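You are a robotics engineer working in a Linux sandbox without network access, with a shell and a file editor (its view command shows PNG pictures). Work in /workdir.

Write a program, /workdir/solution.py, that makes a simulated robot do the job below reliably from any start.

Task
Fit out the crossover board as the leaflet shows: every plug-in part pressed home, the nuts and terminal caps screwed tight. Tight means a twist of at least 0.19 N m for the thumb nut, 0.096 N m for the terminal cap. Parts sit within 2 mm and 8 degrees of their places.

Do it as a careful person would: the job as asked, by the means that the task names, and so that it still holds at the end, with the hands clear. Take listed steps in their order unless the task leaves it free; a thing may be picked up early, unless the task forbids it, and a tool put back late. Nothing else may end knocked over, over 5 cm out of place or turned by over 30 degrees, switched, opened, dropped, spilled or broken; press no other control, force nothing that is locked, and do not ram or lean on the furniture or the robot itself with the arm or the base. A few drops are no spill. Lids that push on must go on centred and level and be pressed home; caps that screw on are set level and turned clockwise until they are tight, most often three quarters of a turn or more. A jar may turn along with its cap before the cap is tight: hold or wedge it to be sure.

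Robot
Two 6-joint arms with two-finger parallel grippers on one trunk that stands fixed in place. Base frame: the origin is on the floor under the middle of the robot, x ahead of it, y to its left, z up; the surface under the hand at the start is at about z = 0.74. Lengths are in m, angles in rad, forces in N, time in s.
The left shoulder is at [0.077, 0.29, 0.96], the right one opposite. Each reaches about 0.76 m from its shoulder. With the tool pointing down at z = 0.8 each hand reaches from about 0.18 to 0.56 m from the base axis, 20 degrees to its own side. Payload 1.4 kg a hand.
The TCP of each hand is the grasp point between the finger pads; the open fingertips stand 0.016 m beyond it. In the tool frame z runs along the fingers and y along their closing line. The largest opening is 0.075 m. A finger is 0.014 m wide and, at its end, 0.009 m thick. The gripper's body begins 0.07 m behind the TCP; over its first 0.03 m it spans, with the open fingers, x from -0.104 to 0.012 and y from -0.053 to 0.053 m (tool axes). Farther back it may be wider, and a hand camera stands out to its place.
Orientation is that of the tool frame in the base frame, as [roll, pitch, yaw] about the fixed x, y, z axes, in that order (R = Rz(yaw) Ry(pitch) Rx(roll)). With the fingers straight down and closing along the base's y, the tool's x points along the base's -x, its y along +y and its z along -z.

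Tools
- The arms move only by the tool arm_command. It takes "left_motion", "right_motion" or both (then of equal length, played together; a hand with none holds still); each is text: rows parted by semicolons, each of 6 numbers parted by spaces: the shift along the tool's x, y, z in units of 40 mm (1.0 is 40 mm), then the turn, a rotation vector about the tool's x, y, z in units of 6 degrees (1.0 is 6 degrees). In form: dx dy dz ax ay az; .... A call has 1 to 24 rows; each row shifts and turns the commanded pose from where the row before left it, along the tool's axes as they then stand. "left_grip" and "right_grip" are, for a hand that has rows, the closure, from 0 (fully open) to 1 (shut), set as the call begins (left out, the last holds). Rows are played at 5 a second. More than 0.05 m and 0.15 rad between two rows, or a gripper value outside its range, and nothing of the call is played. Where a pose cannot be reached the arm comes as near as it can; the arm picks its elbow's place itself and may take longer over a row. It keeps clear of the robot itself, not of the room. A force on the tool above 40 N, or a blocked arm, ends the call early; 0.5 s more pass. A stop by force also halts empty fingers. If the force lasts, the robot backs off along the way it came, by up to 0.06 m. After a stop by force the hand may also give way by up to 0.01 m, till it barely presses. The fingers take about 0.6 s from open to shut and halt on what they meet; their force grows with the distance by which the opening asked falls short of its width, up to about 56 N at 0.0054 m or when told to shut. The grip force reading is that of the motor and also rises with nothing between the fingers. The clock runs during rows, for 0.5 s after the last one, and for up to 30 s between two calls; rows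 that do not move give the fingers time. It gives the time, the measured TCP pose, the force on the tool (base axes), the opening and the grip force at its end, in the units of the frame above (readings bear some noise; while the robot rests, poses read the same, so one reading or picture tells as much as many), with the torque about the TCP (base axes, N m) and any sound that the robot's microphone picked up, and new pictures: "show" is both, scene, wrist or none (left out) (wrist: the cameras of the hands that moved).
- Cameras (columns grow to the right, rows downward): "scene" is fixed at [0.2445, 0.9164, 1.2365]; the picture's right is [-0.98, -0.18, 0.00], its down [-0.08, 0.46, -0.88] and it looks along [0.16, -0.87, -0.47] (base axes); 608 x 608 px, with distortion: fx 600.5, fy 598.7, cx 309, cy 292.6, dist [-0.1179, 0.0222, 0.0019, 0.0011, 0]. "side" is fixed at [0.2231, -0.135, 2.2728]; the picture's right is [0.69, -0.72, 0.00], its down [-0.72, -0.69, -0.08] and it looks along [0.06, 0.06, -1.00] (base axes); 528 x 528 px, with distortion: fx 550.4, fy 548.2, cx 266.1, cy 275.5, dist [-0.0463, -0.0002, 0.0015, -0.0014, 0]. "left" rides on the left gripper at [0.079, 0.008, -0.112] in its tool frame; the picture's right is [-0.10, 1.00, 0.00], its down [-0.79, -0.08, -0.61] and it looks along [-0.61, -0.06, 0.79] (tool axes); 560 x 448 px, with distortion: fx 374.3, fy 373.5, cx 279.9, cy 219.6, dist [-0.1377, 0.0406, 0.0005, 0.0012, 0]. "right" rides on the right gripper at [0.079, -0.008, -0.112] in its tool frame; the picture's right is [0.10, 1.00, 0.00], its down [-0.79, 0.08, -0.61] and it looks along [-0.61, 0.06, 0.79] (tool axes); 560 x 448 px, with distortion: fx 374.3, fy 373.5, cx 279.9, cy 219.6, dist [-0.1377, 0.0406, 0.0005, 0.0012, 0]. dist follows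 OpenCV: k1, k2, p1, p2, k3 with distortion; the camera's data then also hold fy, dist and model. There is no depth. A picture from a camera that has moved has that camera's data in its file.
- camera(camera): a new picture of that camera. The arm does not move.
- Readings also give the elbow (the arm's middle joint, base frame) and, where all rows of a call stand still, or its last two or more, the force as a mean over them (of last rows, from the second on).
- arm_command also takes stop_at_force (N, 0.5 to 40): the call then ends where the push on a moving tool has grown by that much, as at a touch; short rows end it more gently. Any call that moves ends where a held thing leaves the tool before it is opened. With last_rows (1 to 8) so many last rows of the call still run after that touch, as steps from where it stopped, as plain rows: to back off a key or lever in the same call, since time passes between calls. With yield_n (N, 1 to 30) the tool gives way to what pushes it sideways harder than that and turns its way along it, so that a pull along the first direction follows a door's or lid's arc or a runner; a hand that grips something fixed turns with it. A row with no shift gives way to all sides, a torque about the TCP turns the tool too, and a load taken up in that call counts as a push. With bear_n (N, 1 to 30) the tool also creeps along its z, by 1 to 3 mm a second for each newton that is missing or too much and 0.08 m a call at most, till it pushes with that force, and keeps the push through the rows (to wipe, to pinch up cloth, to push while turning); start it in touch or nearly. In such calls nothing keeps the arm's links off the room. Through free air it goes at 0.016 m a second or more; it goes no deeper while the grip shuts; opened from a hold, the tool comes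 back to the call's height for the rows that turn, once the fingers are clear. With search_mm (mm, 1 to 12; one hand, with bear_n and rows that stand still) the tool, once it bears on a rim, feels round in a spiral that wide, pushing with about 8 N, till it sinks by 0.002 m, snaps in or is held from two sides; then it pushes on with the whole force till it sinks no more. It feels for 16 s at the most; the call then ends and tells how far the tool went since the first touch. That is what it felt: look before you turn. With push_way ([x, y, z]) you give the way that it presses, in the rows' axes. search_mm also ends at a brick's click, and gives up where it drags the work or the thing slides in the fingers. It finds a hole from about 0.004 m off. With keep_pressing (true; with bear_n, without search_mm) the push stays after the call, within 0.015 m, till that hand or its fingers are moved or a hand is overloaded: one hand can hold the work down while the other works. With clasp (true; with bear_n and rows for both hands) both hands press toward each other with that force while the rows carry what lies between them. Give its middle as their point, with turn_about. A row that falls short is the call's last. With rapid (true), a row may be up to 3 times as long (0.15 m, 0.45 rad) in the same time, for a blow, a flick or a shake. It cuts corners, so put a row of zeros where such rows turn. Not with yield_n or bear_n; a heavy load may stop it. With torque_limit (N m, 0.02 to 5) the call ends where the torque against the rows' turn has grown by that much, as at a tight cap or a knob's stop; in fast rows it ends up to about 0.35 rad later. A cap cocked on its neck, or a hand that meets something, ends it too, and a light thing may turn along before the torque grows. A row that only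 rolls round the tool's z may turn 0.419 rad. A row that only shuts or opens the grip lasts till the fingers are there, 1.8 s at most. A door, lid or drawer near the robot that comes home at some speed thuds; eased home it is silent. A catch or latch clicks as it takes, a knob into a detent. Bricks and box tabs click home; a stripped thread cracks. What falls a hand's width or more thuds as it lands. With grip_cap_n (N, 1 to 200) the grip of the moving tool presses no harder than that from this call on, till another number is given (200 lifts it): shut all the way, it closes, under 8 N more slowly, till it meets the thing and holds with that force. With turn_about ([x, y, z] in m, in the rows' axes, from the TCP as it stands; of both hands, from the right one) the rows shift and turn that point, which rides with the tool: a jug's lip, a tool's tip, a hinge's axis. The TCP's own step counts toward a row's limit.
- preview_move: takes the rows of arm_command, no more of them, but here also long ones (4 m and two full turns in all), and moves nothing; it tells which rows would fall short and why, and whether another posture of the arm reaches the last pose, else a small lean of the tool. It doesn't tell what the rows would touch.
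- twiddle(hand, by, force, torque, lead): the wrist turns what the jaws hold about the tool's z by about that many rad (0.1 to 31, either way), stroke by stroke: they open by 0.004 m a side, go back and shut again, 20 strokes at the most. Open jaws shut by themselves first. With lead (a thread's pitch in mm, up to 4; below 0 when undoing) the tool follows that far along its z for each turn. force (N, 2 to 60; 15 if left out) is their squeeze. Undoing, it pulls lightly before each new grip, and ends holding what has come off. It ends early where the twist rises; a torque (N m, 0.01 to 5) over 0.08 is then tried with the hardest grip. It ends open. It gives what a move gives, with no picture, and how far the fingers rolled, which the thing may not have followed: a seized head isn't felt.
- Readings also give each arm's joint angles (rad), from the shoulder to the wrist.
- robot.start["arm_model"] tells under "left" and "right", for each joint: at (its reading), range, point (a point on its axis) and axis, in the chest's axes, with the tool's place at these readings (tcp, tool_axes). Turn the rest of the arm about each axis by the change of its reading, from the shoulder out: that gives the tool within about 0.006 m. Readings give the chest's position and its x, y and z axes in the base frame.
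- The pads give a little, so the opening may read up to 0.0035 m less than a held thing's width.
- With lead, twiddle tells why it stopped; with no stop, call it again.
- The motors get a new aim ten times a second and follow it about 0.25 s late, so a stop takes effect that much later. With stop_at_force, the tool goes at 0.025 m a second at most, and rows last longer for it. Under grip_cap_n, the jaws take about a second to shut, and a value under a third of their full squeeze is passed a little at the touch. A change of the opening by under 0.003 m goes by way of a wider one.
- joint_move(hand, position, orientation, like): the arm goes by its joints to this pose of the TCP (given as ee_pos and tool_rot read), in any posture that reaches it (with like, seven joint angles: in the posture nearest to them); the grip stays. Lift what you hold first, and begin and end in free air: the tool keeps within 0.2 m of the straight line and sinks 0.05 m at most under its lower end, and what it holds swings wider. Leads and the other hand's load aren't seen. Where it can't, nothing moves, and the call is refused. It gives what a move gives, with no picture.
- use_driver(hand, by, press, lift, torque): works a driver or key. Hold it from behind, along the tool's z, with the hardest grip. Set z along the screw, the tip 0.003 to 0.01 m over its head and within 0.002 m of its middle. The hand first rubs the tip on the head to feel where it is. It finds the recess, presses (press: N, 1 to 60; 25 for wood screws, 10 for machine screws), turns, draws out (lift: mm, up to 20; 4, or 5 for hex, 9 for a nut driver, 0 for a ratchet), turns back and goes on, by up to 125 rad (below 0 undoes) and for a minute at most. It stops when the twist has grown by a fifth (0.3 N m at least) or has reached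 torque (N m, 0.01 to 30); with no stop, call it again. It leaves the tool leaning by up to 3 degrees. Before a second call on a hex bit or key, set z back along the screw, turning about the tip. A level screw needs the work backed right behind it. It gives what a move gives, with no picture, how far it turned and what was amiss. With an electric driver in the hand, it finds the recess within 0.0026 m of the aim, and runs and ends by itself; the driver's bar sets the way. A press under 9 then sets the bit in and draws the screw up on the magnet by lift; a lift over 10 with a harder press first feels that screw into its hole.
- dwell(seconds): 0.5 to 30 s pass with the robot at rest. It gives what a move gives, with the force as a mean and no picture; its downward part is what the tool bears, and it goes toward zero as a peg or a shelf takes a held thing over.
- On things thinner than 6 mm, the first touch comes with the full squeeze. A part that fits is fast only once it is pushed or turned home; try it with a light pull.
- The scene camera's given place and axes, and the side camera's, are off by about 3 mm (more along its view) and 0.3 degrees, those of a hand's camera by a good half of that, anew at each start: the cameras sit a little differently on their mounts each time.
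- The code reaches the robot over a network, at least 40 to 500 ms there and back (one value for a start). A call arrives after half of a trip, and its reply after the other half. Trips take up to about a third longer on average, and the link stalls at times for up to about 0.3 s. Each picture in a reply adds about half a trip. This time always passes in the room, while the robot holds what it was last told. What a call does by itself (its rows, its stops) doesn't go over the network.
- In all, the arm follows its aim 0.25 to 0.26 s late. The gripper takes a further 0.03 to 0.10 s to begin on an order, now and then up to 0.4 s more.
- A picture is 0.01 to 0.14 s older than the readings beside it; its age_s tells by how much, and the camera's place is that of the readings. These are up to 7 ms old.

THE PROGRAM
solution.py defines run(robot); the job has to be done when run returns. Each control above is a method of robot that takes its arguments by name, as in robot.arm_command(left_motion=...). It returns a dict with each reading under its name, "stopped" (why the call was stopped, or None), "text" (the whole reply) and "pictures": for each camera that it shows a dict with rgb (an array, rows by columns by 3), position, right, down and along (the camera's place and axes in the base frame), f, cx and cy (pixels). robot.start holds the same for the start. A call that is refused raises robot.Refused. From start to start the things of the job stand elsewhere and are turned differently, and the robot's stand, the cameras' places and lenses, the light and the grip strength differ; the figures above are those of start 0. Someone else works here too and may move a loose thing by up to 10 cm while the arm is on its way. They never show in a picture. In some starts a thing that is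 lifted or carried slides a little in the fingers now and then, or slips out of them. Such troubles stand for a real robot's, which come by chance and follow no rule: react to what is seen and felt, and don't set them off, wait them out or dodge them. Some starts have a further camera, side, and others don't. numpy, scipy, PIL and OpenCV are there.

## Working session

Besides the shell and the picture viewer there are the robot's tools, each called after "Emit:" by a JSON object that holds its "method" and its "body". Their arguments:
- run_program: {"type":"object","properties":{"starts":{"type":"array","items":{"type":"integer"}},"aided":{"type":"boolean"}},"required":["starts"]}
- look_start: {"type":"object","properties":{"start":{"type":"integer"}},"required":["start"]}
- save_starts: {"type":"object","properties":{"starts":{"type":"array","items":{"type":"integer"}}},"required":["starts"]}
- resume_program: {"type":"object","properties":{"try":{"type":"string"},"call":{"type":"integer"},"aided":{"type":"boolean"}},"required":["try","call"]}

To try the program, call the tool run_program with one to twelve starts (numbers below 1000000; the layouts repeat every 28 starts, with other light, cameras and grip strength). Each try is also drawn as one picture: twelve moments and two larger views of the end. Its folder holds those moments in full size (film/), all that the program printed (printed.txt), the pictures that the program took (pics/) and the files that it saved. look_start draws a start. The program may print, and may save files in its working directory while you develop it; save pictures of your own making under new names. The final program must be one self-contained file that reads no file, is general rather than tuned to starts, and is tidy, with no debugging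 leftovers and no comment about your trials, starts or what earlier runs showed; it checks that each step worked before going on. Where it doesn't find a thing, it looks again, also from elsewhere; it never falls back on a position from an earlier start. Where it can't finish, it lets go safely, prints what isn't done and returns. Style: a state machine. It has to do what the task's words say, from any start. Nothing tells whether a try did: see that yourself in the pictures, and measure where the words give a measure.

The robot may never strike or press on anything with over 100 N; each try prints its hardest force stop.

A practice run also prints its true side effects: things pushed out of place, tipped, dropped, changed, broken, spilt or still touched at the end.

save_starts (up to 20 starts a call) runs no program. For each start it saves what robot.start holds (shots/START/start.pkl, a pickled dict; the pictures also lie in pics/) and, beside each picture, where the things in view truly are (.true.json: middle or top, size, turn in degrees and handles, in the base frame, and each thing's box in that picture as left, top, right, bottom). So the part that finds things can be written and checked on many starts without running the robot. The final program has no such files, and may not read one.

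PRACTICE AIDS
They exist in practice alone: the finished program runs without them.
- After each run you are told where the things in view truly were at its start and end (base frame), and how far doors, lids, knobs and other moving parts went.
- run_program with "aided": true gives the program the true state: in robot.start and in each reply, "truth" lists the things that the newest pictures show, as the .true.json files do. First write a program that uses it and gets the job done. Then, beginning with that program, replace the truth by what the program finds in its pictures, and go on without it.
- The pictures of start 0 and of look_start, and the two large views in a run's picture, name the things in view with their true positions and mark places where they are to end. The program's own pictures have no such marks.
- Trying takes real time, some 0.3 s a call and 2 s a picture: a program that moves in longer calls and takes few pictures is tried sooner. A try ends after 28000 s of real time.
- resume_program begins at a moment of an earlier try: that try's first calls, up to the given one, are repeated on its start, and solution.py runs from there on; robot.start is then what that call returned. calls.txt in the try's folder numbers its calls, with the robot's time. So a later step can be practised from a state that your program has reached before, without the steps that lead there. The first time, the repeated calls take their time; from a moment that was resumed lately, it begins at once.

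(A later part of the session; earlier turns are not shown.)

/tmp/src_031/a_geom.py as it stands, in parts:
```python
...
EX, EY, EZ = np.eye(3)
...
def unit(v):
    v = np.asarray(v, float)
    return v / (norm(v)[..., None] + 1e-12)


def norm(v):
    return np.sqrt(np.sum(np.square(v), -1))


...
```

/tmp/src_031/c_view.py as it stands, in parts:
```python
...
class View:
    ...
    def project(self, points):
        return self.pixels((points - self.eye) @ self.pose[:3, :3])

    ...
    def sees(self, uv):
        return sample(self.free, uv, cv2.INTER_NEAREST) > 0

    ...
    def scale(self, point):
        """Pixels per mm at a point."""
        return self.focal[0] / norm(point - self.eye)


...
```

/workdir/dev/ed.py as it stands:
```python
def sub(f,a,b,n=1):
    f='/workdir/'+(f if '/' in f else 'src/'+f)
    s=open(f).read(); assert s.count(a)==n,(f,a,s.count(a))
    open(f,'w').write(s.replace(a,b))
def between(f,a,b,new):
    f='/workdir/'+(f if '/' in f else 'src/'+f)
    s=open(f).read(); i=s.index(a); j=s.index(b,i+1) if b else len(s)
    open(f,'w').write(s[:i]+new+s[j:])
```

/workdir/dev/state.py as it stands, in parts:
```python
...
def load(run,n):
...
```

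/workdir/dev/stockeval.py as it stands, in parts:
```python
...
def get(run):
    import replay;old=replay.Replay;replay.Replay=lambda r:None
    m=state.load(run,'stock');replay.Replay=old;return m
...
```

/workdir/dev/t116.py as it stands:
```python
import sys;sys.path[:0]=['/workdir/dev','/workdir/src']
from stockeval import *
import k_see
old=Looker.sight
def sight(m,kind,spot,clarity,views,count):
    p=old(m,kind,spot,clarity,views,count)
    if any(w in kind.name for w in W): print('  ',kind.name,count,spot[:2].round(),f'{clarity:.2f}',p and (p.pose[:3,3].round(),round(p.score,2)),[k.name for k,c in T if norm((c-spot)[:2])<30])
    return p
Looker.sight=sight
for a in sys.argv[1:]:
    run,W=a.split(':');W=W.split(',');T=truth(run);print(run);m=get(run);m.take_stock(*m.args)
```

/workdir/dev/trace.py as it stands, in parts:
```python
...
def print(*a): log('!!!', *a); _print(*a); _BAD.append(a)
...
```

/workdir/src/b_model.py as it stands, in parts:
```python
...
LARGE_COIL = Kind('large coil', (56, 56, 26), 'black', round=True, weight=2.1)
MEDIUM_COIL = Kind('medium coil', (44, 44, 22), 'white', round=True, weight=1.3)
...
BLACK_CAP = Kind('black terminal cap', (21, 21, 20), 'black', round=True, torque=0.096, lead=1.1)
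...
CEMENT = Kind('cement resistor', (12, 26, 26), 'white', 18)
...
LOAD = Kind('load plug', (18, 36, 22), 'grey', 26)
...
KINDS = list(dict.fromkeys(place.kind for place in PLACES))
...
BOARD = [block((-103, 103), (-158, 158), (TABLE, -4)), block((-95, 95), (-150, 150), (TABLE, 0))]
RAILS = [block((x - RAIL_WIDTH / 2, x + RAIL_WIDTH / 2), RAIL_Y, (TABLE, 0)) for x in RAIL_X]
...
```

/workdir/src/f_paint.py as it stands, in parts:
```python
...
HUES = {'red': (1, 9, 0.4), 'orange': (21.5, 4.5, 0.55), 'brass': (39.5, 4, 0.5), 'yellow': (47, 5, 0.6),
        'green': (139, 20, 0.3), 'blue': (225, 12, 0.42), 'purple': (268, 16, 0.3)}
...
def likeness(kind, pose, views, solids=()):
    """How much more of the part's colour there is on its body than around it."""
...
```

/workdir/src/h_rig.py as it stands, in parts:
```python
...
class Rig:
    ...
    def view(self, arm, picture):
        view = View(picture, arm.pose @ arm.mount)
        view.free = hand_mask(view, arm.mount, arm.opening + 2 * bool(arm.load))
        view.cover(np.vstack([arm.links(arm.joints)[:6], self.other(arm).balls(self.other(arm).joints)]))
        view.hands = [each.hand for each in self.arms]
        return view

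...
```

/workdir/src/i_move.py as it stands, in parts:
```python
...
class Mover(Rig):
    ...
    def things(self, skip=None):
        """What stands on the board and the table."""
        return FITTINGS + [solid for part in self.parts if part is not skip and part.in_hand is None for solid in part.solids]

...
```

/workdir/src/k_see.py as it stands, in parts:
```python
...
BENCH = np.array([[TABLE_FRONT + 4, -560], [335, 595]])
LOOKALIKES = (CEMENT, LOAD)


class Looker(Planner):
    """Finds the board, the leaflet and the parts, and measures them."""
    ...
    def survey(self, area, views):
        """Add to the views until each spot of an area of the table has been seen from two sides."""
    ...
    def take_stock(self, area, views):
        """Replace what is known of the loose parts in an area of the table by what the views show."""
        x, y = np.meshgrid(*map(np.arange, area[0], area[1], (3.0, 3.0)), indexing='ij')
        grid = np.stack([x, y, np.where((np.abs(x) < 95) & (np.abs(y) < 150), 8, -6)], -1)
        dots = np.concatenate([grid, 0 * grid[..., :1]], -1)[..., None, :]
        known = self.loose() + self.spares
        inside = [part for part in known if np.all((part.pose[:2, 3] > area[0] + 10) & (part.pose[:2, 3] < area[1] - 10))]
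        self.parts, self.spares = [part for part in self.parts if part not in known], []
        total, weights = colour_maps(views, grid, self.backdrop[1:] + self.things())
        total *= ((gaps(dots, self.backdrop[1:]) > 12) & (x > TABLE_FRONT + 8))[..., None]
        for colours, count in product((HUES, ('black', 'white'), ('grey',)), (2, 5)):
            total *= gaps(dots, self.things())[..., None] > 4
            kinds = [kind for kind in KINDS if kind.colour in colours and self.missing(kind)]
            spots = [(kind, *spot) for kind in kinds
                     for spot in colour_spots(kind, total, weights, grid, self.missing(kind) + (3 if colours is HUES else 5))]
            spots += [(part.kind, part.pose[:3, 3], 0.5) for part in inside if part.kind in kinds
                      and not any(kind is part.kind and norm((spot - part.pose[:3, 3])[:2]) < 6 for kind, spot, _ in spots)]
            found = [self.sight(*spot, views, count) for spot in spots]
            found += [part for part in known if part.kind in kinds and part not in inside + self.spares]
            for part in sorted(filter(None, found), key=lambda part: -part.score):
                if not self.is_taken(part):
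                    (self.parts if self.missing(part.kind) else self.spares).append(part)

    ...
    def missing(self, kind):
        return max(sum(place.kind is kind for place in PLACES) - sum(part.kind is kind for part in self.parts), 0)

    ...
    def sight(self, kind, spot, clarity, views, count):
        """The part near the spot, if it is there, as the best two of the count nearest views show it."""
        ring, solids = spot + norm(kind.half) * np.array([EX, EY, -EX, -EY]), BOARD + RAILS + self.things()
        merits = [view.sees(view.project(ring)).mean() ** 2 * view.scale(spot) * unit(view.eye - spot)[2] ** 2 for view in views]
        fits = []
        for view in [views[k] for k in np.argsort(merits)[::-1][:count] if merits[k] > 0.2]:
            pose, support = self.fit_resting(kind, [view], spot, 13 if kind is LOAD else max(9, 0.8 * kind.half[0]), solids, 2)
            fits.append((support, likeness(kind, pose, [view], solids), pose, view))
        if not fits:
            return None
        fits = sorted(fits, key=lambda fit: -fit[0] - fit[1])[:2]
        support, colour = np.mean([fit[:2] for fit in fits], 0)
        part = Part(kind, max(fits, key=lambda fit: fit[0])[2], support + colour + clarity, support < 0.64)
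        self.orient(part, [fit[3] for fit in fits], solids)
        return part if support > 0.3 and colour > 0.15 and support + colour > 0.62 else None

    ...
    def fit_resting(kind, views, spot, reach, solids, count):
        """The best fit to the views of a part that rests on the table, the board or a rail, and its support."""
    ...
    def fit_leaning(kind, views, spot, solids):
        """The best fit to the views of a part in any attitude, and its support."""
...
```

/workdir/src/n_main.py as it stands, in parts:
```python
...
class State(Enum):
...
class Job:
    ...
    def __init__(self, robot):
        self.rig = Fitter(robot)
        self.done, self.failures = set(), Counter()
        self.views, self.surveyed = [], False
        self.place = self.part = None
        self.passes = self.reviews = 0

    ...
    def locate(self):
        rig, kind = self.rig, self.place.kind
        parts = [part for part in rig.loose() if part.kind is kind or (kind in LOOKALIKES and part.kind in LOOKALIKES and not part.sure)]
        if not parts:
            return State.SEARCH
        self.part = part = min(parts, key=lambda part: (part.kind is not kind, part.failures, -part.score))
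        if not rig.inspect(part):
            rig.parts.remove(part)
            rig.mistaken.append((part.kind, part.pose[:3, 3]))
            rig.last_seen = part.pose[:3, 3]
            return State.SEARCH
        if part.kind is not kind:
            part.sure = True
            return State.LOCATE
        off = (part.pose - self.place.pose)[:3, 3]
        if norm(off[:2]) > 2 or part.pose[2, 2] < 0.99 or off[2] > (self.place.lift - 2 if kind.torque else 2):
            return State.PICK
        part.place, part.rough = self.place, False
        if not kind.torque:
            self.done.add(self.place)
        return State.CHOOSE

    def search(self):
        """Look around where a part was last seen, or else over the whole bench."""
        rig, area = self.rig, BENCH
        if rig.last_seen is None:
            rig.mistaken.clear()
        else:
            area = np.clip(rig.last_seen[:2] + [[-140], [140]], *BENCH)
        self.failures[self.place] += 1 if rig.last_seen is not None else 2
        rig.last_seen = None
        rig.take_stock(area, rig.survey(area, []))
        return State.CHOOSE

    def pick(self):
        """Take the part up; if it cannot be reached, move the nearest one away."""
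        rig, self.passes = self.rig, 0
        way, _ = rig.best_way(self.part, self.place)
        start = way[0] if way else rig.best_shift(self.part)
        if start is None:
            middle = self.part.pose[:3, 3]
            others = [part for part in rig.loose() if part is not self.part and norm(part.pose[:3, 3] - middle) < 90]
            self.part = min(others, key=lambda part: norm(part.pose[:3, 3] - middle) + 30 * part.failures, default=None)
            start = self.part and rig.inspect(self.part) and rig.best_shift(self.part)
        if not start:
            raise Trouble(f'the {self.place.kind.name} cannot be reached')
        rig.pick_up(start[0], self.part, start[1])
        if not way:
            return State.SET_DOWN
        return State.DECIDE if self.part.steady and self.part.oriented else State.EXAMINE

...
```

```bash
cd /workdir; python dev/t116.py 031_start6:black,load,red | cut -c1-150; grep -n "black\|load" runs/031_start6/log.txt | cut -c1-220 | head -20; grep -n "load" runs/034_start17/log.txt | cut -c1-200
```

```text
031_start6
   red terminal cap 2 [118.  43.] 0.91 (array([118.,  48.,  -7.]), np.float64(1.97)) ['film capacitor']
   red terminal cap 2 [-116.  346.] 0.79 (array([-121.,  342.,   -5.]), np.float64(1.74)) ['film capacitor']
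   red terminal cap 2 [136.  37.] 0.74 (array([129.,  40.,  -7.]), np.float64(1.74)) ['film capacitor']
   red terminal cap 2 [ -20. -356.] 0.64 (array([ -19., -354.,   -8.]), np.float64(2.03)) []
   black terminal cap 2 [  82. -260.] 0.77 (array([  76., -263.,   -5.]), np.float64(1.59)) ['large coil']
   black terminal cap 2 [  61. -248.] 0.75 (array([  64., -256.,   -7.]), np.float64(1.47)) ['large coil']
   black terminal cap 2 [ 82. 172.] 0.73 (array([ 80., 182.,  -5.]), np.float64(1.64)) ['load plug']
   black terminal cap 2 [  73. -278.] 0.70 None []
   black terminal cap 2 [  55. -266.] 0.67 (array([  54., -276.,   -5.]), np.float64(1.42)) ['large coil']
   black terminal cap 2 [  79. -239.] 0.65 (array([  83., -246.,   -7.]), np.float64(1.49)) ['large coil']
   load plug 2 [109. 181.] 0.47 (array([ 95., 185.,  -7.]), np.float64(1.39)) ['load plug']
   load plug 2 [ -20. -296.] 0.42 None []
   load plug 2 [-125. -122.] 0.34 None []
   load plug 2 [  55. -290.] 0.31 None []
   load plug 2 [ -35. -170.] 0.29 None ['thumb nut']
   load plug 2 [  64. -218.] 0.28 (array([  55., -233.,   -7.]), np.float64(0.99)) []
   load plug 5 [109. 181.] 0.47 (array([ 95., 185.,  -7.]), np.float64(1.4)) ['load plug']
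   load plug 5 [ -20. -296.] 0.42 None []
   load plug 5 [-125. -122.] 0.34 None []
   load plug 5 [  55. -290.] 0.31 None []
   load plug 5 [ -35. -170.] 0.29 None ['thumb nut']
   load plug 5 [  64. -218.] 0.28 (array([  55., -233.,   -7.]), np.float64(0.99)) []
3:    stock 35 [('box ca', [-108.0, 263.0], 2.6), ('thumb ', [-10.0, -452.0], 2.5), ('film c', [125.0, 42.0], 2.5), ('tweete', [160.0, 495.0], 2.5), ('thumb ', [140.0, -233.0], 2.4), ('link p', [231.0, 288.0], 2.4), ('ca
83:    stock 26 [('box ca', [-108.0, 263.0], 2.6), ('thumb ', [-10.0, -450.0], 2.5), ('film c', [-115.0, 341.0], 2.4), ('film c', [126.0, 42.0], 2.4), ('link p', [229.0, 286.0], 2.4), ('can ca', [91.0, 343.0], 2.4), ('re
86:    stock 26 [('thumb ', [-9.0, -450.0], 2.5), ('film c', [125.0, 42.0], 2.5), ('red te', [-20.0, -353.0], 2.4), ('link p', [229.0, 286.0], 2.4), ('tweete', [160.0, 493.0], 2.4), ('can ca', [93.0, 342.0], 2.4), ('thum
90:    stock 26 [('tweete', [159.0, 494.0], 2.5), ('thumb ', [136.0, -231.0], 2.4), ('film c', [125.0, 42.0], 2.4), ('power ', [101.0, 475.0], 2.4), ('link p', [230.0, 288.0], 2.4), ('thumb ', [-39.0, -195.0], 2.3), ('ca
93:    stock 26 [('tweete', [159.0, 495.0], 2.6), ('thumb ', [137.0, -232.0], 2.5), ('thumb ', [-11.0, -450.0], 2.5), ('film c', [126.0, 42.0], 2.4), ('link p', [229.0, 287.0], 2.4), ('box ca', [-108.0, 263.0], 2.4), ('f
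96:    stock 26 [('box ca', [-108.0, 264.0], 2.6), ('thumb ', [-12.0, -451.0], 2.5), ('tweete', [160.0, 492.0], 2.5), ('link p', [230.0, 286.0], 2.5), ('can ca', [93.0, 344.0], 2.4), ('thumb ', [-39.0, -195.0], 2.4), ('f
99:    stock 26 [('box ca', [-108.0, 263.0], 2.6), ('tweete', [160.0, 494.0], 2.5), ('thumb ', [-11.0, -450.0], 2.5), ('film c', [125.0, 42.0], 2.5), ('link p', [229.0, 287.0], 2.4), ('power ', [101.0, 475.0], 2.4), ('ca
176:    stock 6 [('red te', [44.0, -297.0], 2.3), ('black ', [-25.0, -305.0], 2.1)]
203:#472 t1436 cpu62 LOCATE black terminal cap
205:    measure black terminal cap 2 True [-24.3, -305.5, -9.5] up [0.0, 0.0, 1.0] score 1.43  
221:    seen black  True 1 0.81 0.65 [0.1, -0.1, 1.2] h 0.8 
222:#491 t1489 cpu63 TIGHTEN black terminal cap
229:    seen black  True 1 0.7 0.57 [-0.3, -0.2, -0.2] h 0.0 
658:#967 t2526 cpu96 LOCATE load plug
659:    measure load plug 2 True [89.8, 182.6, -7.0] up [-1.0, 0.01, -0.0] score 1.18  
690:    seen load p True 1 0.54 0.0 [0.1, -0.2, -0.1] h 0.0 TRUE [-1.5, 0.2, 1.5] yaw -0 tilt 2 vs 0
707:    seen black  True 2 0.82 0.64 [0.0, 0.1, -0.2] h 0.0 
708:    seen load p True 2 0.71 0.18 [0.1, -0.3, 0.6] h 0.0 TRUE [-1.4, 0.3, 1.6] yaw -0 tilt 2 vs 0
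743:    seen black  True 2 0.83 0.69 [0.2, 0.0, -0.6] h 0.0 
744:    seen load p True 2 0.76 0.21 [0.2, -0.7, -0.0] h 0.0 TRUE [-1.3, 0.3, 1.4] yaw -0 tilt 2 vs 0
113:    stock 26 [('box ca', [151.0, -49.0], 2.4), ('film c', [-99.0, 337.0], 2.4), ('film c', [166.0, 285.0], 2.3), ('link p', [-106.0, 266.0], 2.3), ('thumb ', [-102.0, -395.0], 2.3), ('power ', [-1
335:    stock 5 [('link p', [-103.0, 346.0], 2.3), ('tweete', [16.0, 367.0], 1.7), ('load p', [-32.0, 175.0], 1.3)]
506:#818 t2025 cpu71 LOCATE load plug
507:    measure load plug 2 True [-28.8, 173.5, -9.5] up [-1.0, 0.0, -0.0] score 0.75 rough 
508:    measure load plug 3 True [-31.1, 172.1, -2.1] up [0.63, 0.02, 0.77] score 1.14  
532:    seen load p True 1 0.68 0.23 [0.1, 0.1, 0.1] h 0.0 TRUE [0.0, 0.2, 0.5] yaw -0 tilt 1 vs 0
552:    seen load p True 2 0.8 0.14 [0.2, 0.3, -0.4] h 0.0 TRUE [0.0, 0.2, 0.4] yaw -0 tilt 1 vs 0
```

```bash
cd /workdir; cat > /tmp/e.py <<'E'
import sys;sys.path.insert(0,'/workdir/dev')
from ed import *
sub('k_see.py','''LOOKALIKES = (CEMENT, LOAD)
''','''LOOKALIKES = (CEMENT, LOAD)
PLAINEST_FIRST = [[kind for kind in KINDS if kind.colour in HUES], [LARGE_COIL, MEDIUM_COIL], [BLACK_CAP, CEMENT], [LOAD]]
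''')
sub('k_see.py',"for colours, count in product((HUES, ('black', 'white'), ('grey',)), (2, 5)):","for group, count in product(PLAINEST_FIRST, (2, 5)):")
sub('k_see.py',"kinds = [kind for kind in KINDS if kind.colour in colours and self.missing(kind)]","kinds = [kind for kind in group if self.missing(kind)]")
sub('k_see.py',"(3 if colours is HUES else 5)","(3 if kind.colour in HUES else 5)")
between('n_main.py','    def search(self):','    def pick(self):','''    def search(self):
        """Look around where a part was last seen; if that is not known, or has been of no use, look over the whole bench."""
        rig, spot = self.rig, self.rig.last_seen
        if spot is None:
            rig.mistaken.clear()
        self.looked_nearby, rig.last_seen = spot is not None and not self.looked_nearby, None
        self.failures[self.place] += 1 if self.looked_nearby else 2
        area = np.clip(spot[:2] + [[-140], [140]], *BENCH) if self.looked_nearby else BENCH
        rig.take_stock(area, rig.survey(area, []))
        return State.CHOOSE

''')
sub('n_main.py','''            return State.SEARCH
        if part.kind is not kind:
''','''            return State.SEARCH
        self.looked_nearby = False
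        if part.kind is not kind:
''')
sub('n_main.py',"self.views, self.surveyed = [], False\n","self.views, self.surveyed, self.looked_nearby = [], False, False\n")
E
python /tmp/e.py; (python dev/stockeval.py 0 > /tmp/s0.txt 2>&1 & python dev/stockeval.py 1 > /tmp/s1.txt 2>&1; wait); sort /tmp/s0.txt /tmp/s1.txt | cut -c1-250 | grep -v "\[\]$"; sort /tmp/s0.txt /tmp/s1.txt | wc -l; python dev/t116.py 034_start17:load 028_start5:load,cement | cut -c1-150
```

```text
028_start5 18 cpu 7 medium 2.33 spare 1.28 ['cement resistor as load plug', 'load plug as cement resistor']
028_start6 17 cpu 7 medium 2.3 spare 1.43 ['MISS small coil [ 306. -270.]']
031_start6 17 cpu 7 medium 2.18 spare 1.33 ['MISS small coil [ 306. -270.]']
034_start17 17 cpu 8 medium 1.89 spare 1.24 ['MISS load plug [-31. 169.]']
31
034_start17
   load plug 2 [  37. -362.] 0.37 None ['medium coil']
   load plug 2 [-17. 184.] 0.35 None ['load plug']
   load plug 2 [ 235. -416.] 0.32 None []
   load plug 2 [142.  97.] 0.31 (array([154., 111.,  -7.]), np.float64(1.49)) ['cement resistor']
   load plug 2 [ -95. -413.] 0.30 None ['thumb nut']
   load plug 2 [ -47. -197.] 0.29 None []
   load plug 5 [  37. -362.] 0.37 None ['medium coil']
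   load plug 5 [-17. 184.] 0.35 None ['load plug']
   load plug 5 [ 235. -416.] 0.32 None []
   load plug 5 [142.  97.] 0.31 (array([154., 111.,  -7.]), np.float64(1.49)) ['cement resistor']
   load plug 5 [ -95. -413.] 0.30 None ['thumb nut']
   load plug 5 [ -47. -197.] 0.29 None []
028_start5
   cement resistor 2 [-86. 178.] 0.69 (array([-82., 172., -10.]), np.float64(1.72)) ['cement resistor']
   cement resistor 2 [-134.   49.] 0.64 (array([-132.,   40.,  -10.]), np.float64(1.68)) ['load plug']
   cement resistor 2 [-134.    4.] 0.53 None []
   cement resistor 2 [ 64. 517.] 0.51 (array([ 61., 515., -10.]), np.float64(1.67)) ['cement resistor']
   cement resistor 2 [-131.  -71.] 0.50 None []
   cement resistor 2 [-134.   76.] 0.40 None []
   cement resistor 2 [-134. -326.] 0.39 None []
   load plug 2 [ 67. 517.] 0.75 (array([ 69., 520.,   3.]), np.float64(1.77)) ['cement resistor']
   load plug 2 [ 190. -230.] 0.40 None []
   load plug 2 [ 55. 493.] 0.36 (array([ 61., 506.,  -7.]), np.float64(1.52)) ['cement resistor']
   load plug 2 [ 193. -203.] 0.36 (array([ 206., -204.,   -5.]), np.float64(1.24)) []
   load plug 2 [ -38. -560.] 0.35 None []
   load plug 2 [205. -86.] 0.35 (array([219., -96.,  -5.]), np.float64(1.33)) []
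```

```bash
cd /workdir; cat > dev/t117.py <<'E'
import sys;sys.path[:0]=['/workdir/dev','/workdir/src']
from stockeval import *
old=Looker.sight
def sight(m,kind,spot,clarity,views,count):
    p=old(m,kind,spot,clarity,views,count)
    if count==5:
        ring, solids = spot + norm(kind.half) * np.array([EX, EY, -EX, -EY]), BOARD + RAILS + m.things()
        merits = [view.sees(view.project(ring)).mean() ** 2 * view.scale(spot) * unit(view.eye - spot)[2] ** 2 for view in views]
        V=[views[k] for k in np.argsort(merits)[::-1][:count] if merits[k] > 0.2];o=[]
        for v in V:
            pose,s=m.fit_resting(kind,[v],spot,13,solids,2);o.append(f'{s:.2f}/{likeness(kind,pose,[v],solids):.2f}')
        t0=time.time();pose,s=m.fit_leaning(kind,V[:3],spot,solids)
        print(kind.name,spot.round(),o,'lean',pose[:3,3].round(),f'{s:.2f} {likeness(kind,pose,V[:3],solids):.2f} {time.time()-t0:.1f}s')
    return p
Looker.sight=sight
m=get('034_start17');m.take_stock(*m.args)
E
python dev/t117.py; python - <<'E'
import pickle,numpy as np
L=pickle.load(open('/workdir/dev/layouts.pkl','rb'))
for s in range(28):
    bx,by,leaf,T=L[s]
    print(s,[(t['name'][:6],(1000*np.array(t['centre'])-[bx,by,756]).round().astype(int).tolist(),t['tilt']) for t in T if min(abs(t['tilt']-x) for x in(0,90,180))>4 or t['name']=='load plug'])
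E
```

```text
load plug [  37. -362.   -6.] ['0.55/0.11', '0.50/-0.34'] lean [  25. -358.  -11.] 0.30 0.02 0.4s
load plug [-17. 184.  -6.] ['0.66/0.27', '0.61/-0.00', '0.33/0.05', '0.40/0.02'] lean [-30. 176.   1.] 0.58 0.17 0.6s
load plug [ 235. -416.   -6.] ['0.58/0.04', '0.33/-0.38', '0.45/0.14'] lean [ 223. -416.  -11.] 0.20 0.12 0.5s
load plug [142.  97.  -6.] ['0.45/0.64', '0.65/0.62', '0.37/0.58', '0.37/0.67', '0.57/0.37'] lean [151. 110.  -4.] 0.24 0.50 0.7s
load plug [ -95. -413.   -6.] ['0.59/-0.18', '0.53/0.07', '0.50/-0.04', '0.00/-0.22'] lean [ -96. -402.   -1.] 0.47 -0.16 0.6s
load plug [ -47. -197.   -6.] ['0.45/0.10', '0.43/-0.07', '0.51/-0.19'] lean [ -49. -186.   11.] 0.56 -0.13 0.7s
0 [('load p', [-46, 172, 8], 0)]
1 [('can ca', [55, 173, 5], 57), ('load p', [88, 444, -7], 90)]
2 [('load p', [-140, 151, -7], 90)]
3 [('load p', [-127, 79, -7], 90)]
4 [('load p', [-123, -87, -7], 90)]
5 [('cement', [-83, 175, -6], 58), ('load p', [-125, 46, -7], 90)]
6 [('load p', [92, 186, -7], 90)]
7 [('load p', [-2, 491, -7], 90)]
8 [('load p', [23, 533, -7], 90)]
9 [('load p', [-135, -33, -7], 90)]
10 [('cement', [10, 165, -1], 129), ('load p', [-87, 384, -7], 90)]
11 [('cement', [7, 190, -4], 111), ('load p', [-134, 30, -7], 90)]
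12 [('load p', [-129, 102, -7], 90)]
13 [('power ', [30, 170, 3], 66), ('link p', [-114, -18, -5], 110), ('load p', [-126, 371, -7], 90)]
14 [('load p', [-100, 252, -7], 90)]
15 [('load p', [-109, 307, -7], 90)]
16 [('cement', [114, 152, -5], 108), ('load p', [-101, 327, -7], 90)]
17 [('load p', [-31, 169, -4], 41)]
18 [('load p', [199, 189, -7], 90)]
19 [('power ', [113, 65, -2], 104), ('load p', [97, 285, -7], 90)]
20 [('can ca', [6, 240, 0], 53), ('load p', [105, 169, -1], 1)]
21 [('load p', [40, 505, -7], 90)]
22 [('link p', [43, 168, -5], 110), ('load p', [132, 131, -7], 90)]
23 [('film c', [-61, 172, -4], 49), ('load p', [-94, 245, -7], 90)]
24 [('film c', [35, 170, -4], 45), ('cement', [-21, 346, -4], 114), ('power ', [119, 113, -6], 104), ('load p', [-124, 428, -7], 90)]
25 [('load p', [124, 429, -7], 90)]
26 [('load p', [-102, 368, -7], 90)]
27 [('link p', [14, 381, -4], 117), ('load p', [-103, 408, -7], 90)]
```

```bash
cd /workdir; cat > /tmp/e.py <<'E'
import sys;sys.path.insert(0,'/workdir/dev')
from ed import *
sub('k_see.py',"if support > 0.3 and colour > 0.15 and support + colour > 0.62 else None","if support > 0.3 and colour > (0.05 if kind is LOAD else 0.15) and support + colour > 0.62 else None")
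E
python /tmp/e.py; python dev/t116.py 034_start17:load | cut -c1-150; python dev/build.py dev/harness.py dev/trace.py; python dev/plansim.py 3 | cut -c1-200; rm -rf runs/028_*/pics runs/002_start1/pics runs/029* runs/030*
```

```text
034_start17
   load plug 2 [  37. -362.] 0.37 None ['medium coil']
   load plug 2 [-17. 184.] 0.35 (array([-28., 174.,  -7.]), np.float64(1.11)) ['load plug']
   load plug 2 [ 235. -416.] 0.32 None []
   load plug 2 [142.  97.] 0.31 (array([154., 111.,  -7.]), np.float64(1.49)) ['cement resistor']
   load plug 2 [ -95. -413.] 0.30 None ['thumb nut']
   load plug 2 [ -47. -197.] 0.29 None []
3078 lines
 3 done 18 picks 18 downs 0 passes 12 calls 341 room 0.01 cpu 17 {} 
```

Emit:
{"method": "run_program", "body": {"starts": [19,20,21,22,23,24,25,26], "aided": true}}

```text
start 19: the program ran to its end; ended at 1991 s after 849 calls; force stops 0; side effects: none; picture: runs/035_start19/film.png
truly, at the start (base frame, m): large coil middle [0.447, -0.347, 0.753], turned -140.0 degrees; medium coil middle [0.298, -0.167, 0.751], turned 114.0 degrees; small coil middle [0.393, -0.234, 0.749], turned 82.0 degrees; film capacitor middle [0.29, 0.316, 0.748], turned 89.0 degrees; box capacitor middle [0.552, 0.341, 0.746], turned 54.0 degrees; film capacitor middle [0.509, 0.256, 0.748], turned 104.0 degrees; can capacitor middle [0.281, 0.509, 0.751], turned -119.0 degrees; cement resistor middle [0.513, 0.19, 0.753], turned 1.0 degrees; power resistor middle [0.513, 0.135, 0.754], turned 34.0 degrees; cement resistor middle [0.352, 0.521, 0.746], turned 141.0 degrees; tweeter fuse middle [0.293, 0.394, 0.745], turned 151.0 degrees; link plug middle [0.31, 0.262, 0.746], turned -43.0 degrees; load plug middle [0.497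, 0.355, 0.749], turned 131.0 degrees; thumb nut middle [0.435, -0.172, 0.746], turned 47.0 degrees; thumb nut middle [0.526, -0.242, 0.746], turned -168.0 degrees; thumb nut middle [0.57, -0.336, 0.746], turned 172.0 degrees
truly, at the end (base frame, m): large coil middle [0.454, 0.175, 0.769], turned -27.0 degrees; medium coil middle [0.454, 0.09, 0.767], turned 145.0 degrees; small coil middle [0.454, 0.015, 0.765], turned -76.0 degrees; film capacitor middle [0.39, 0.085, 0.774], turned -90.0 degrees; box capacitor middle [0.39, 0.135, 0.771], turned -90.0 degrees; film capacitor middle [0.39, 0.185, 0.774], turned 90.0 degrees; can capacitor middle [0.39, 0.035, 0.777], turned -90.0 degrees; cement resistor middle [0.338, 0.185, 0.774], turned 90.0 degrees; power resistor middle [0.338, 0.135, 0.776], turned -90.0 degrees; cement resistor middle [0.338, 0.085, 0.774], turned 90.0 degrees; tweeter fuse middle [0.338, 0.03, 0.771], turned -90.0 degrees; link plug middle [0.39, -0.008, 0.772], turned -90.0 degrees; load plug middle [0.338, -0.035, 0.772], turned 90.0 degrees; thumb nut middle [0.455, 0.015, 0.78], turned 121.0 degrees; thumb nut middle [0.455, 0.175, 0.788], turned 154.0 degrees; thumb nut middle [0.455, 0.09, 0.784], turned -130.0 degrees
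PICK: the fingers have met something

start 20: the program ran to its end; ended at 2003 s after 809 calls; force stops 0; side effects: none; picture: runs/035_start20/film.png
truly, at the start (base frame, m): large coil middle [0.371, -0.326, 0.753], turned -112.0 degrees; medium coil middle [0.569, -0.314, 0.751], turned 86.0 degrees; small coil middle [0.69, -0.2, 0.749], turned 84.0 degrees; film capacitor middle [0.688, 0.349, 0.748], turned -115.0 degrees; box capacitor middle [0.616, 0.162, 0.746], turned -87.0 degrees; film capacitor middle [0.331, 0.306, 0.748], turned -158.0 degrees; can capacitor middle [0.456, 0.31, 0.756], turned -90.0 degrees; cement resistor middle [0.442, 0.387, 0.746], turned -114.0 degrees; power resistor middle [0.55, 0.298, 0.746], turned -4.0 degrees; cement resistor middle [0.47, 0.587, 0.746], turned -54.0 degrees; tweeter fuse middle [0.594, 0.373, 0.745], turned -157.0 degrees; link plug middle [0.324, 0.05, 0.746], turned 71.0 degrees; load plug middle [0.555, 0.239, 0.755], turned -174.0 degrees; thumb nut middle [0.382, -0.106, 0.746], turned -86.0 degrees; thumb nut middle [0.516, -0.135, 0.746], turned 15.0 degrees; thumb nut middle [0.592, -0.023, 0.746], turned 75.0 degrees
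truly, at the end (base frame, m): large coil middle [0.505, 0.175, 0.769], turned -6.0 degrees; medium coil middle [0.504, 0.089, 0.767], turned -177.0 degrees; small coil middle [0.506, 0.015, 0.765], turned 107.0 degrees; film capacitor middle [0.44, 0.085, 0.774], turned 90.0 degrees; box capacitor middle [0.44, 0.135, 0.771], turned -90.0 degrees; film capacitor middle [0.44, 0.185, 0.774], turned 90.0 degrees; can capacitor middle [0.44, 0.035, 0.777], turned -90.0 degrees; cement resistor middle [0.388, 0.185, 0.774], turned 90.0 degrees; power resistor middle [0.388, 0.135, 0.776], turned -90.0 degrees; cement resistor middle [0.388, 0.085, 0.774], turned 90.0 degrees; tweeter fuse middle [0.388, 0.03, 0.771], turned -90.0 degrees; link plug middle [0.44, -0.008, 0.772], turned -90.0 degrees; load plug middle [0.388, -0.035, 0.772], turned 90.0 degrees; thumb nut middle [0.505, 0.015, 0.78], turned -9.0 degrees; thumb nut middle [0.505, 0.175, 0.788], turned 87.0 degrees; thumb nut middle [0.505, 0.09, 0.784], turned 124.0 degrees
FIT: the cement resistor has moved in the fingers

start 21: the program ran to its end; ended at 2091 s after 869 calls; force stops 0; side effects: none; picture: runs/035_start21/film.png
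truly, at the start (base frame, m): large coil middle [0.411, -0.3, 0.753], turned 28.0 degrees; medium coil middle [0.604, -0.372, 0.751], turned -6.0 degrees; small coil middle [0.402, -0.457, 0.749], turned 97.0 degrees; film capacitor middle [0.393, 0.196, 0.748], turned 56.0 degrees; box capacitor middle [0.501, 0.147, 0.746], turned 124.0 degrees; film capacitor middle [0.264, 0.177, 0.748], turned -134.0 degrees; can capacitor middle [0.598, -0.02, 0.751], turned -175.0 degrees; cement resistor middle [0.546, -0.003, 0.746], turned -47.0 degrees; power resistor middle [0.386, 0.413, 0.746], turned 71.0 degrees; cement resistor middle [0.51, 0.291, 0.746], turned 101.0 degrees; tweeter fuse middle [0.557, 0.167, 0.745], turned -7.0 degrees; link plug middle [0.594, 0.062, 0.746], turned -144.0 degrees; load plug middle [0.44, 0.425, 0.749], turned -124.0 degrees; thumb nut middle [0.264, -0.16, 0.746], turned -99.0 degrees; thumb nut middle [0.411, -0.532, 0.746], turned -111.0 degrees; thumb nut middle [0.527, -0.235, 0.746], turned 132.0 degrees
truly, at the end (base frame, m): large coil middle [0.455, 0.025, 0.769], turned 29.0 degrees; medium coil middle [0.455, -0.06, 0.767], turned 25.0 degrees; small coil middle [0.455, -0.135, 0.765], turned -46.0 degrees; film capacitor middle [0.39, 0.034, 0.774], turned 90.0 degrees; box capacitor middle [0.39, -0.015, 0.771], turned -90.0 degrees; film capacitor middle [0.39, -0.065, 0.774], turned 90.0 degrees; can capacitor middle [0.39, -0.115, 0.777], turned -90.0 degrees; cement resistor middle [0.338, -0.065, 0.774], turned 90.0 degrees; power resistor middle [0.338, -0.015, 0.776], turned 90.0 degrees; cement resistor middle [0.338, 0.035, 0.774], turned 90.0 degrees; tweeter fuse middle [0.338, -0.12, 0.771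], turned 90.0 degrees; link plug middle [0.39, -0.158, 0.772], turned 90.0 degrees; load plug middle [0.338, -0.185, 0.772], turned 90.0 degrees; thumb nut middle [0.455, -0.135, 0.78], turned -8.0 degrees; thumb nut middle [0.455, 0.025, 0.788], turned -16.0 degrees; thumb nut middle [0.455, -0.06, 0.784], turned -100.0 degrees
FIT: the box capacitor has moved in the fingers

start 22: the program ran to its end; ended at 2055 s after 797 calls; force stops 0; side effects: none; picture: runs/035_start22/film.png
truly, at the start (base frame, m): large coil middle [0.401, -0.353, 0.753], turned -154.0 degrees; medium coil middle [0.454, -0.444, 0.751], turned 177.0 degrees; small coil middle [0.419, -0.276, 0.749], turned 93.0 degrees; film capacitor middle [0.397, 0.116, 0.748], turned -148.0 degrees; box capacitor middle [0.59, 0.109, 0.746], turned 178.0 degrees; film capacitor middle [0.493, 0.153, 0.748], turned -100.0 degrees; can capacitor middle [0.298, 0.452, 0.751], turned 0.0 degrees; cement resistor middle [0.52, 0.238, 0.746], turned 114.0 degrees; power resistor middle [0.555, 0.371, 0.746], turned 70.0 degrees; cement resistor middle [0.385, 0.348, 0.746], turned 41.0 degrees; tweeter fuse middle [0.634, 0.278, 0.745], turned 42.0 degrees; link plug middle [0.443, 0.088, 0.751], turned -179.0 degrees; load plug middle [0.532, 0.051, 0.749], turned -126.0 degrees; thumb nut middle [0.322, -0.276, 0.746], turned -54.0 degrees; thumb nut middle [0.327, -0.491, 0.746], turned 160.0 degrees; thumb nut middle [0.395, -0.483, 0.746], turned 132.0 degrees
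truly, at the end (base frame, m): large coil middle [0.455, 0.025, 0.769], turned 65.0 degrees; medium coil middle [0.455, -0.06, 0.767], turned 58.0 degrees; small coil middle [0.455, -0.135, 0.765], turned -80.0 degrees; film capacitor middle [0.39, 0.035, 0.774], turned -90.0 degrees; box capacitor middle [0.39, -0.015, 0.771], turned 90.0 degrees; film capacitor middle [0.39, -0.065, 0.774], turned 90.0 degrees; can capacitor middle [0.39, -0.115, 0.777], turned -90.0 degrees; cement resistor middle [0.338, -0.065, 0.774], turned 90.0 degrees; power resistor middle [0.338, -0.015, 0.776], turned 90.0 degrees; cement resistor middle [0.338, 0.035, 0.774], turned -90.0 degrees; tweeter fuse middle [0.338, -0.12, 0.771], turned 90.0 degrees; link plug middle [0.39, -0.158, 0.772], turned -90.0 degrees; load plug middle [0.338, -0.185, 0.772], turned -90.0 degrees; thumb nut middle [0.455, -0.135, 0.78], turned 49.0 degrees; thumb nut middle [0.455, -0.06, 0.784], turned -100.0 degrees; thumb nut middle [0.455, 0.025, 0.788], turned -87.0 degrees

start 23: the program ran to its end; ended at 2383 s after 937 calls; force stops 0; side effects: none; picture: runs/035_start23/film.png
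truly, at the start (base frame, m): large coil middle [0.463, -0.243, 0.753], turned -3.0 degrees; medium coil middle [0.355, -0.341, 0.751], turned -110.0 degrees; small coil middle [0.222, 0.164, 0.749], turned -2.0 degrees; film capacitor middle [0.445, 0.424, 0.748], turned 54.0 degrees; box capacitor middle [0.215, 0.045, 0.746], turned 170.0 degrees; film capacitor middle [0.289, 0.242, 0.752], turned 178.0 degrees; can capacitor middle [0.397, 0.534, 0.751], turned 29.0 degrees; cement resistor middle [0.249, 0.241, 0.746], turned -162.0 degrees; power resistor middle [0.359, 0.331, 0.746], turned 171.0 degrees; cement resistor middle [0.377, 0.579, 0.746], turned 32.0 degrees; tweeter fuse middle [0.245, 0.436, 0.745], turned -83.0 degrees; link plug middle [0.338, 0.408, 0.746], turned 28.0 degrees; load plug middle [0.256, 0.315, 0.749], turned 139.0 degrees; thumb nut middle [0.549, -0.293, 0.746], turned -156.0 degrees; thumb nut middle [0.255, -0.36, 0.746], turned -52.0 degrees; thumb nut middle [0.226, -0.281, 0.746], turned -119.0 degrees
truly, at the end (base frame, m): large coil middle [0.405, 0.175, 0.769], turned -10.0 degrees; medium coil middle [0.404, 0.09, 0.767], turned 139.0 degrees; small coil middle [0.405, 0.015, 0.765], turned -122.0 degrees; film capacitor middle [0.34, 0.185, 0.774], turned 90.0 degrees; box capacitor middle [0.34, 0.135, 0.771], turned 90.0 degrees; film capacitor middle [0.34, 0.085, 0.774], turned 90.0 degrees; can capacitor middle [0.34, 0.035, 0.777], turned 90.0 degrees; cement resistor middle [0.288, 0.185, 0.774], turned -90.0 degrees; power resistor middle [0.288, 0.135, 0.776], turned -90.0 degrees; cement resistor middle [0.288, 0.085, 0.774], turned 90.0 degrees; tweeter fuse middle [0.288, 0.03, 0.771], turned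 -90.0 degrees; link plug middle [0.34, -0.008, 0.772], turned 90.0 degrees; load plug middle [0.288, -0.035, 0.772], turned 90.0 degrees; thumb nut middle [0.405, 0.175, 0.788], turned -30.0 degrees; thumb nut middle [0.405, 0.09, 0.784], turned 121.0 degrees; thumb nut middle [0.405, 0.015, 0.78], turned -29.0 degrees
PICK: the fingers have met something

start 24: the program ran to its end; ended at 2168 s after 787 calls; force stops 0; side effects: none; picture: runs/035_start24/film.png
truly, at the start (base frame, m): large coil middle [0.405, -0.275, 0.753], turned -89.0 degrees; medium coil middle [0.419, -0.504, 0.751], turned 157.0 degrees; small coil middle [0.542, -0.217, 0.749], turned -149.0 degrees; film capacitor middle [0.521, 0.304, 0.748], turned 154.0 degrees; box capacitor middle [0.571, 0.151, 0.746], turned -119.0 degrees; film capacitor middle [0.435, 0.19, 0.752], turned 0.0 degrees; can capacitor middle [0.393, 0.456, 0.751], turned 47.0 degrees; cement resistor middle [0.379, 0.366, 0.752], turned 78.0 degrees; power resistor middle [0.519, 0.133, 0.75], turned 47.0 degrees; cement resistor middle [0.293, 0.222, 0.746], turned 75.0 degrees; tweeter fuse middle [0.533, 0.237, 0.745], turned -70.0 degrees; link plug middle [0.52, 0.371, 0.746], turned 13.0 degrees; load plug middle [0.276, 0.448, 0.749], turned -167.0 degrees; thumb nut middle [0.273, -0.138, 0.746], turned 82.0 degrees; thumb nut middle [0.442, -0.423, 0.746], turned 16.0 degrees; thumb nut middle [0.309, -0.237, 0.746], turned -36.0 degrees
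truly, at the end (base frame, m): large coil middle [0.454, 0.125, 0.769], turned 16.0 degrees; medium coil middle [0.454, 0.04, 0.767], turned 17.0 degrees; small coil middle [0.455, -0.035, 0.765], turned 46.0 degrees; film capacitor middle [0.39, 0.035, 0.774], turned -90.0 degrees; box capacitor middle [0.39, 0.085, 0.771], turned 90.0 degrees; film capacitor middle [0.39, 0.135, 0.774], turned -90.0 degrees; can capacitor middle [0.39, -0.015, 0.777], turned 90.0 degrees; cement resistor middle [0.338, 0.035, 0.774], turned -90.0 degrees; power resistor middle [0.338, 0.085, 0.776], turned 90.0 degrees; cement resistor middle [0.338, 0.135, 0.774], turned 90.0 degrees; tweeter fuse middle [0.338, -0.02, 0.771], turned -90.0 degrees; link plug middle [0.39, -0.058, 0.772], turned -90.0 degrees; load plug middle [0.338, -0.085, 0.772], turned 90.0 degrees; thumb nut middle [0.455, -0.035, 0.78], turned 141.0 degrees; thumb nut middle [0.455, 0.04, 0.784], turned 145.0 degrees; thumb nut middle [0.455, 0.125, 0.788], turned 59.0 degrees

start 25: the program ran to its end; ended at 1908 s after 856 calls; force stops 0; side effects: none; picture: runs/035_start25/film.png
truly, at the start (base frame, m): large coil middle [0.496, -0.132, 0.753], turned 136.0 degrees; medium coil middle [0.412, -0.341, 0.751], turned -138.0 degrees; small coil middle [0.449, -0.236, 0.749], turned -111.0 degrees; film capacitor middle [0.514, 0.387, 0.748], turned 136.0 degrees; box capacitor middle [0.278, 0.104, 0.746], turned -112.0 degrees; film capacitor middle [0.268, 0.174, 0.748], turned 37.0 degrees; can capacitor middle [0.418, 0.562, 0.751], turned -114.0 degrees; cement resistor middle [0.299, 0.268, 0.746], turned 98.0 degrees; power resistor middle [0.289, 0.398,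 0.746], turned 12.0 degrees; cement resistor middle [0.557, 0.218, 0.746], turned 110.0 degrees; tweeter fuse middle [0.558, 0.292, 0.745], turned -15.0 degrees; link plug middle [0.548, 0.054, 0.746], turned -114.0 degrees; load plug middle [0.524, 0.499, 0.749], turned -154.0 degrees; thumb nut middle [0.311, -0.254, 0.746], turned -12.0 degrees; thumb nut middle [0.357, -0.173, 0.746], turned 37.0 degrees; thumb nut middle [0.275, 0.001, 0.746], turned -12.0 degrees
truly, at the end (base frame, m): large coil middle [0.455, 0.175, 0.769], turned 114.0 degrees; medium coil middle [0.456, 0.09, 0.767], turned 120.0 degrees; small coil middle [0.454, 0.015, 0.765], turned -57.0 degrees; film capacitor middle [0.39, 0.185, 0.774], turned -90.0 degrees; box capacitor middle [0.39, 0.135, 0.771], turned -90.0 degrees; film capacitor middle [0.39, 0.085, 0.774], turned 90.0 degrees; can capacitor middle [0.39, 0.035, 0.777], turned 90.0 degrees; cement resistor middle [0.338, 0.085, 0.774], turned 90.0 degrees; power resistor middle [0.338, 0.135, 0.776], turned -90.0 degrees; cement resistor middle [0.338, 0.185, 0.774], turned -90.0 degrees; tweeter fuse middle [0.338, 0.03, 0.771], turned -90.0 degrees; link plug middle [0.39, -0.008, 0.772], turned -90.0 degrees; load plug middle [0.338, -0.035, 0.772], turned 90.0 degrees; thumb nut middle [0.455, 0.09, 0.784], turned 79.0 degrees; thumb nut middle [0.455, 0.175, 0.788], turned 143.0 degrees; thumb nut middle [0.455, 0.015, 0.78], turned -179.0 degrees
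PICK: a move was stopped in row 5 (right hand): the held thing left the tool; the commanded pose is now the measured one

start 26: the program ran to its end; ended at 1817 s after 783 calls; force stops 0; side effects: none; picture: runs/035_start26/film.png
truly, at the start (base frame, m): large coil middle [0.29, -0.313, 0.753], turned 80.0 degrees; medium coil middle [0.304, -0.501, 0.751], turned -96.0 degrees; small coil middle [0.385, -0.378, 0.749], turned -74.0 degrees; film capacitor middle [0.421, 0.492, 0.748], turned -7.0 degrees; box capacitor middle [0.483, 0.157, 0.746], turned 165.0 degrees; film capacitor middle [0.257, 0.514, 0.748], turned -172.0 degrees; can capacitor middle [0.358, 0.174, 0.751], turned -34.0 degrees; cement resistor middle [0.479, 0.307, 0.746], turned -4.0 degrees; power resistor middle [0.242, 0.172, 0.746], turned 53.0 degrees; cement resistor middle [0.232, 0.26, 0.746], turned 82.0 degrees; tweeter fuse middle [0.475, 0.208, 0.745], turned 86.0 degrees; link plug middle [0.429, 0.294, 0.746], turned -42.0 degrees; load plug middle [0.248, 0.338, 0.749], turned -135.0 degrees; thumb nut middle [0.321, -0.382, 0.746], turned -103.0 degrees; thumb nut middle [0.47, -0.136, 0.746], turned 173.0 degrees; thumb nut middle [0.451, -0.44, 0.746], turned -58.0 degrees
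truly, at the end (base frame, m): large coil middle [0.405, 0.074, 0.769], turned 5.0 degrees; medium coil middle [0.405, -0.011, 0.767], turned -179.0 degrees; small coil middle [0.404, -0.086, 0.765], turned -37.0 degrees; film capacitor middle [0.34, -0.015, 0.774], turned -90.0 degrees; box capacitor middle [0.34, 0.035, 0.771], turned -90.0 degrees; film capacitor middle [0.34, 0.085, 0.774], turned 90.0 degrees; can capacitor middle [0.34, -0.065, 0.777], turned 90.0 degrees; cement resistor middle [0.288, 0.085, 0.774], turned 90.0 degrees; power resistor middle [0.288, 0.035, 0.776], turned 90.0 degrees; cement resistor middle [0.288, -0.015, 0.774], turned 90.0 degrees; tweeter fuse middle [0.288, -0.07, 0.771], turned -90.0 degrees; link plug middle [0.34, -0.108, 0.772], turned 90.0 degrees; load plug middle [0.288, -0.135, 0.773], turned 90.0 degrees; thumb nut middle [0.405, 0.075, 0.788], turned -69.0 degrees; thumb nut middle [0.405, -0.085, 0.78], turned -86.0 degrees; thumb nut middle [0.405, -0.01, 0.784], turned 35.0 degrees
FIT: the film capacitor has moved in the fingers
DECIDE: the hands cannot meet
```

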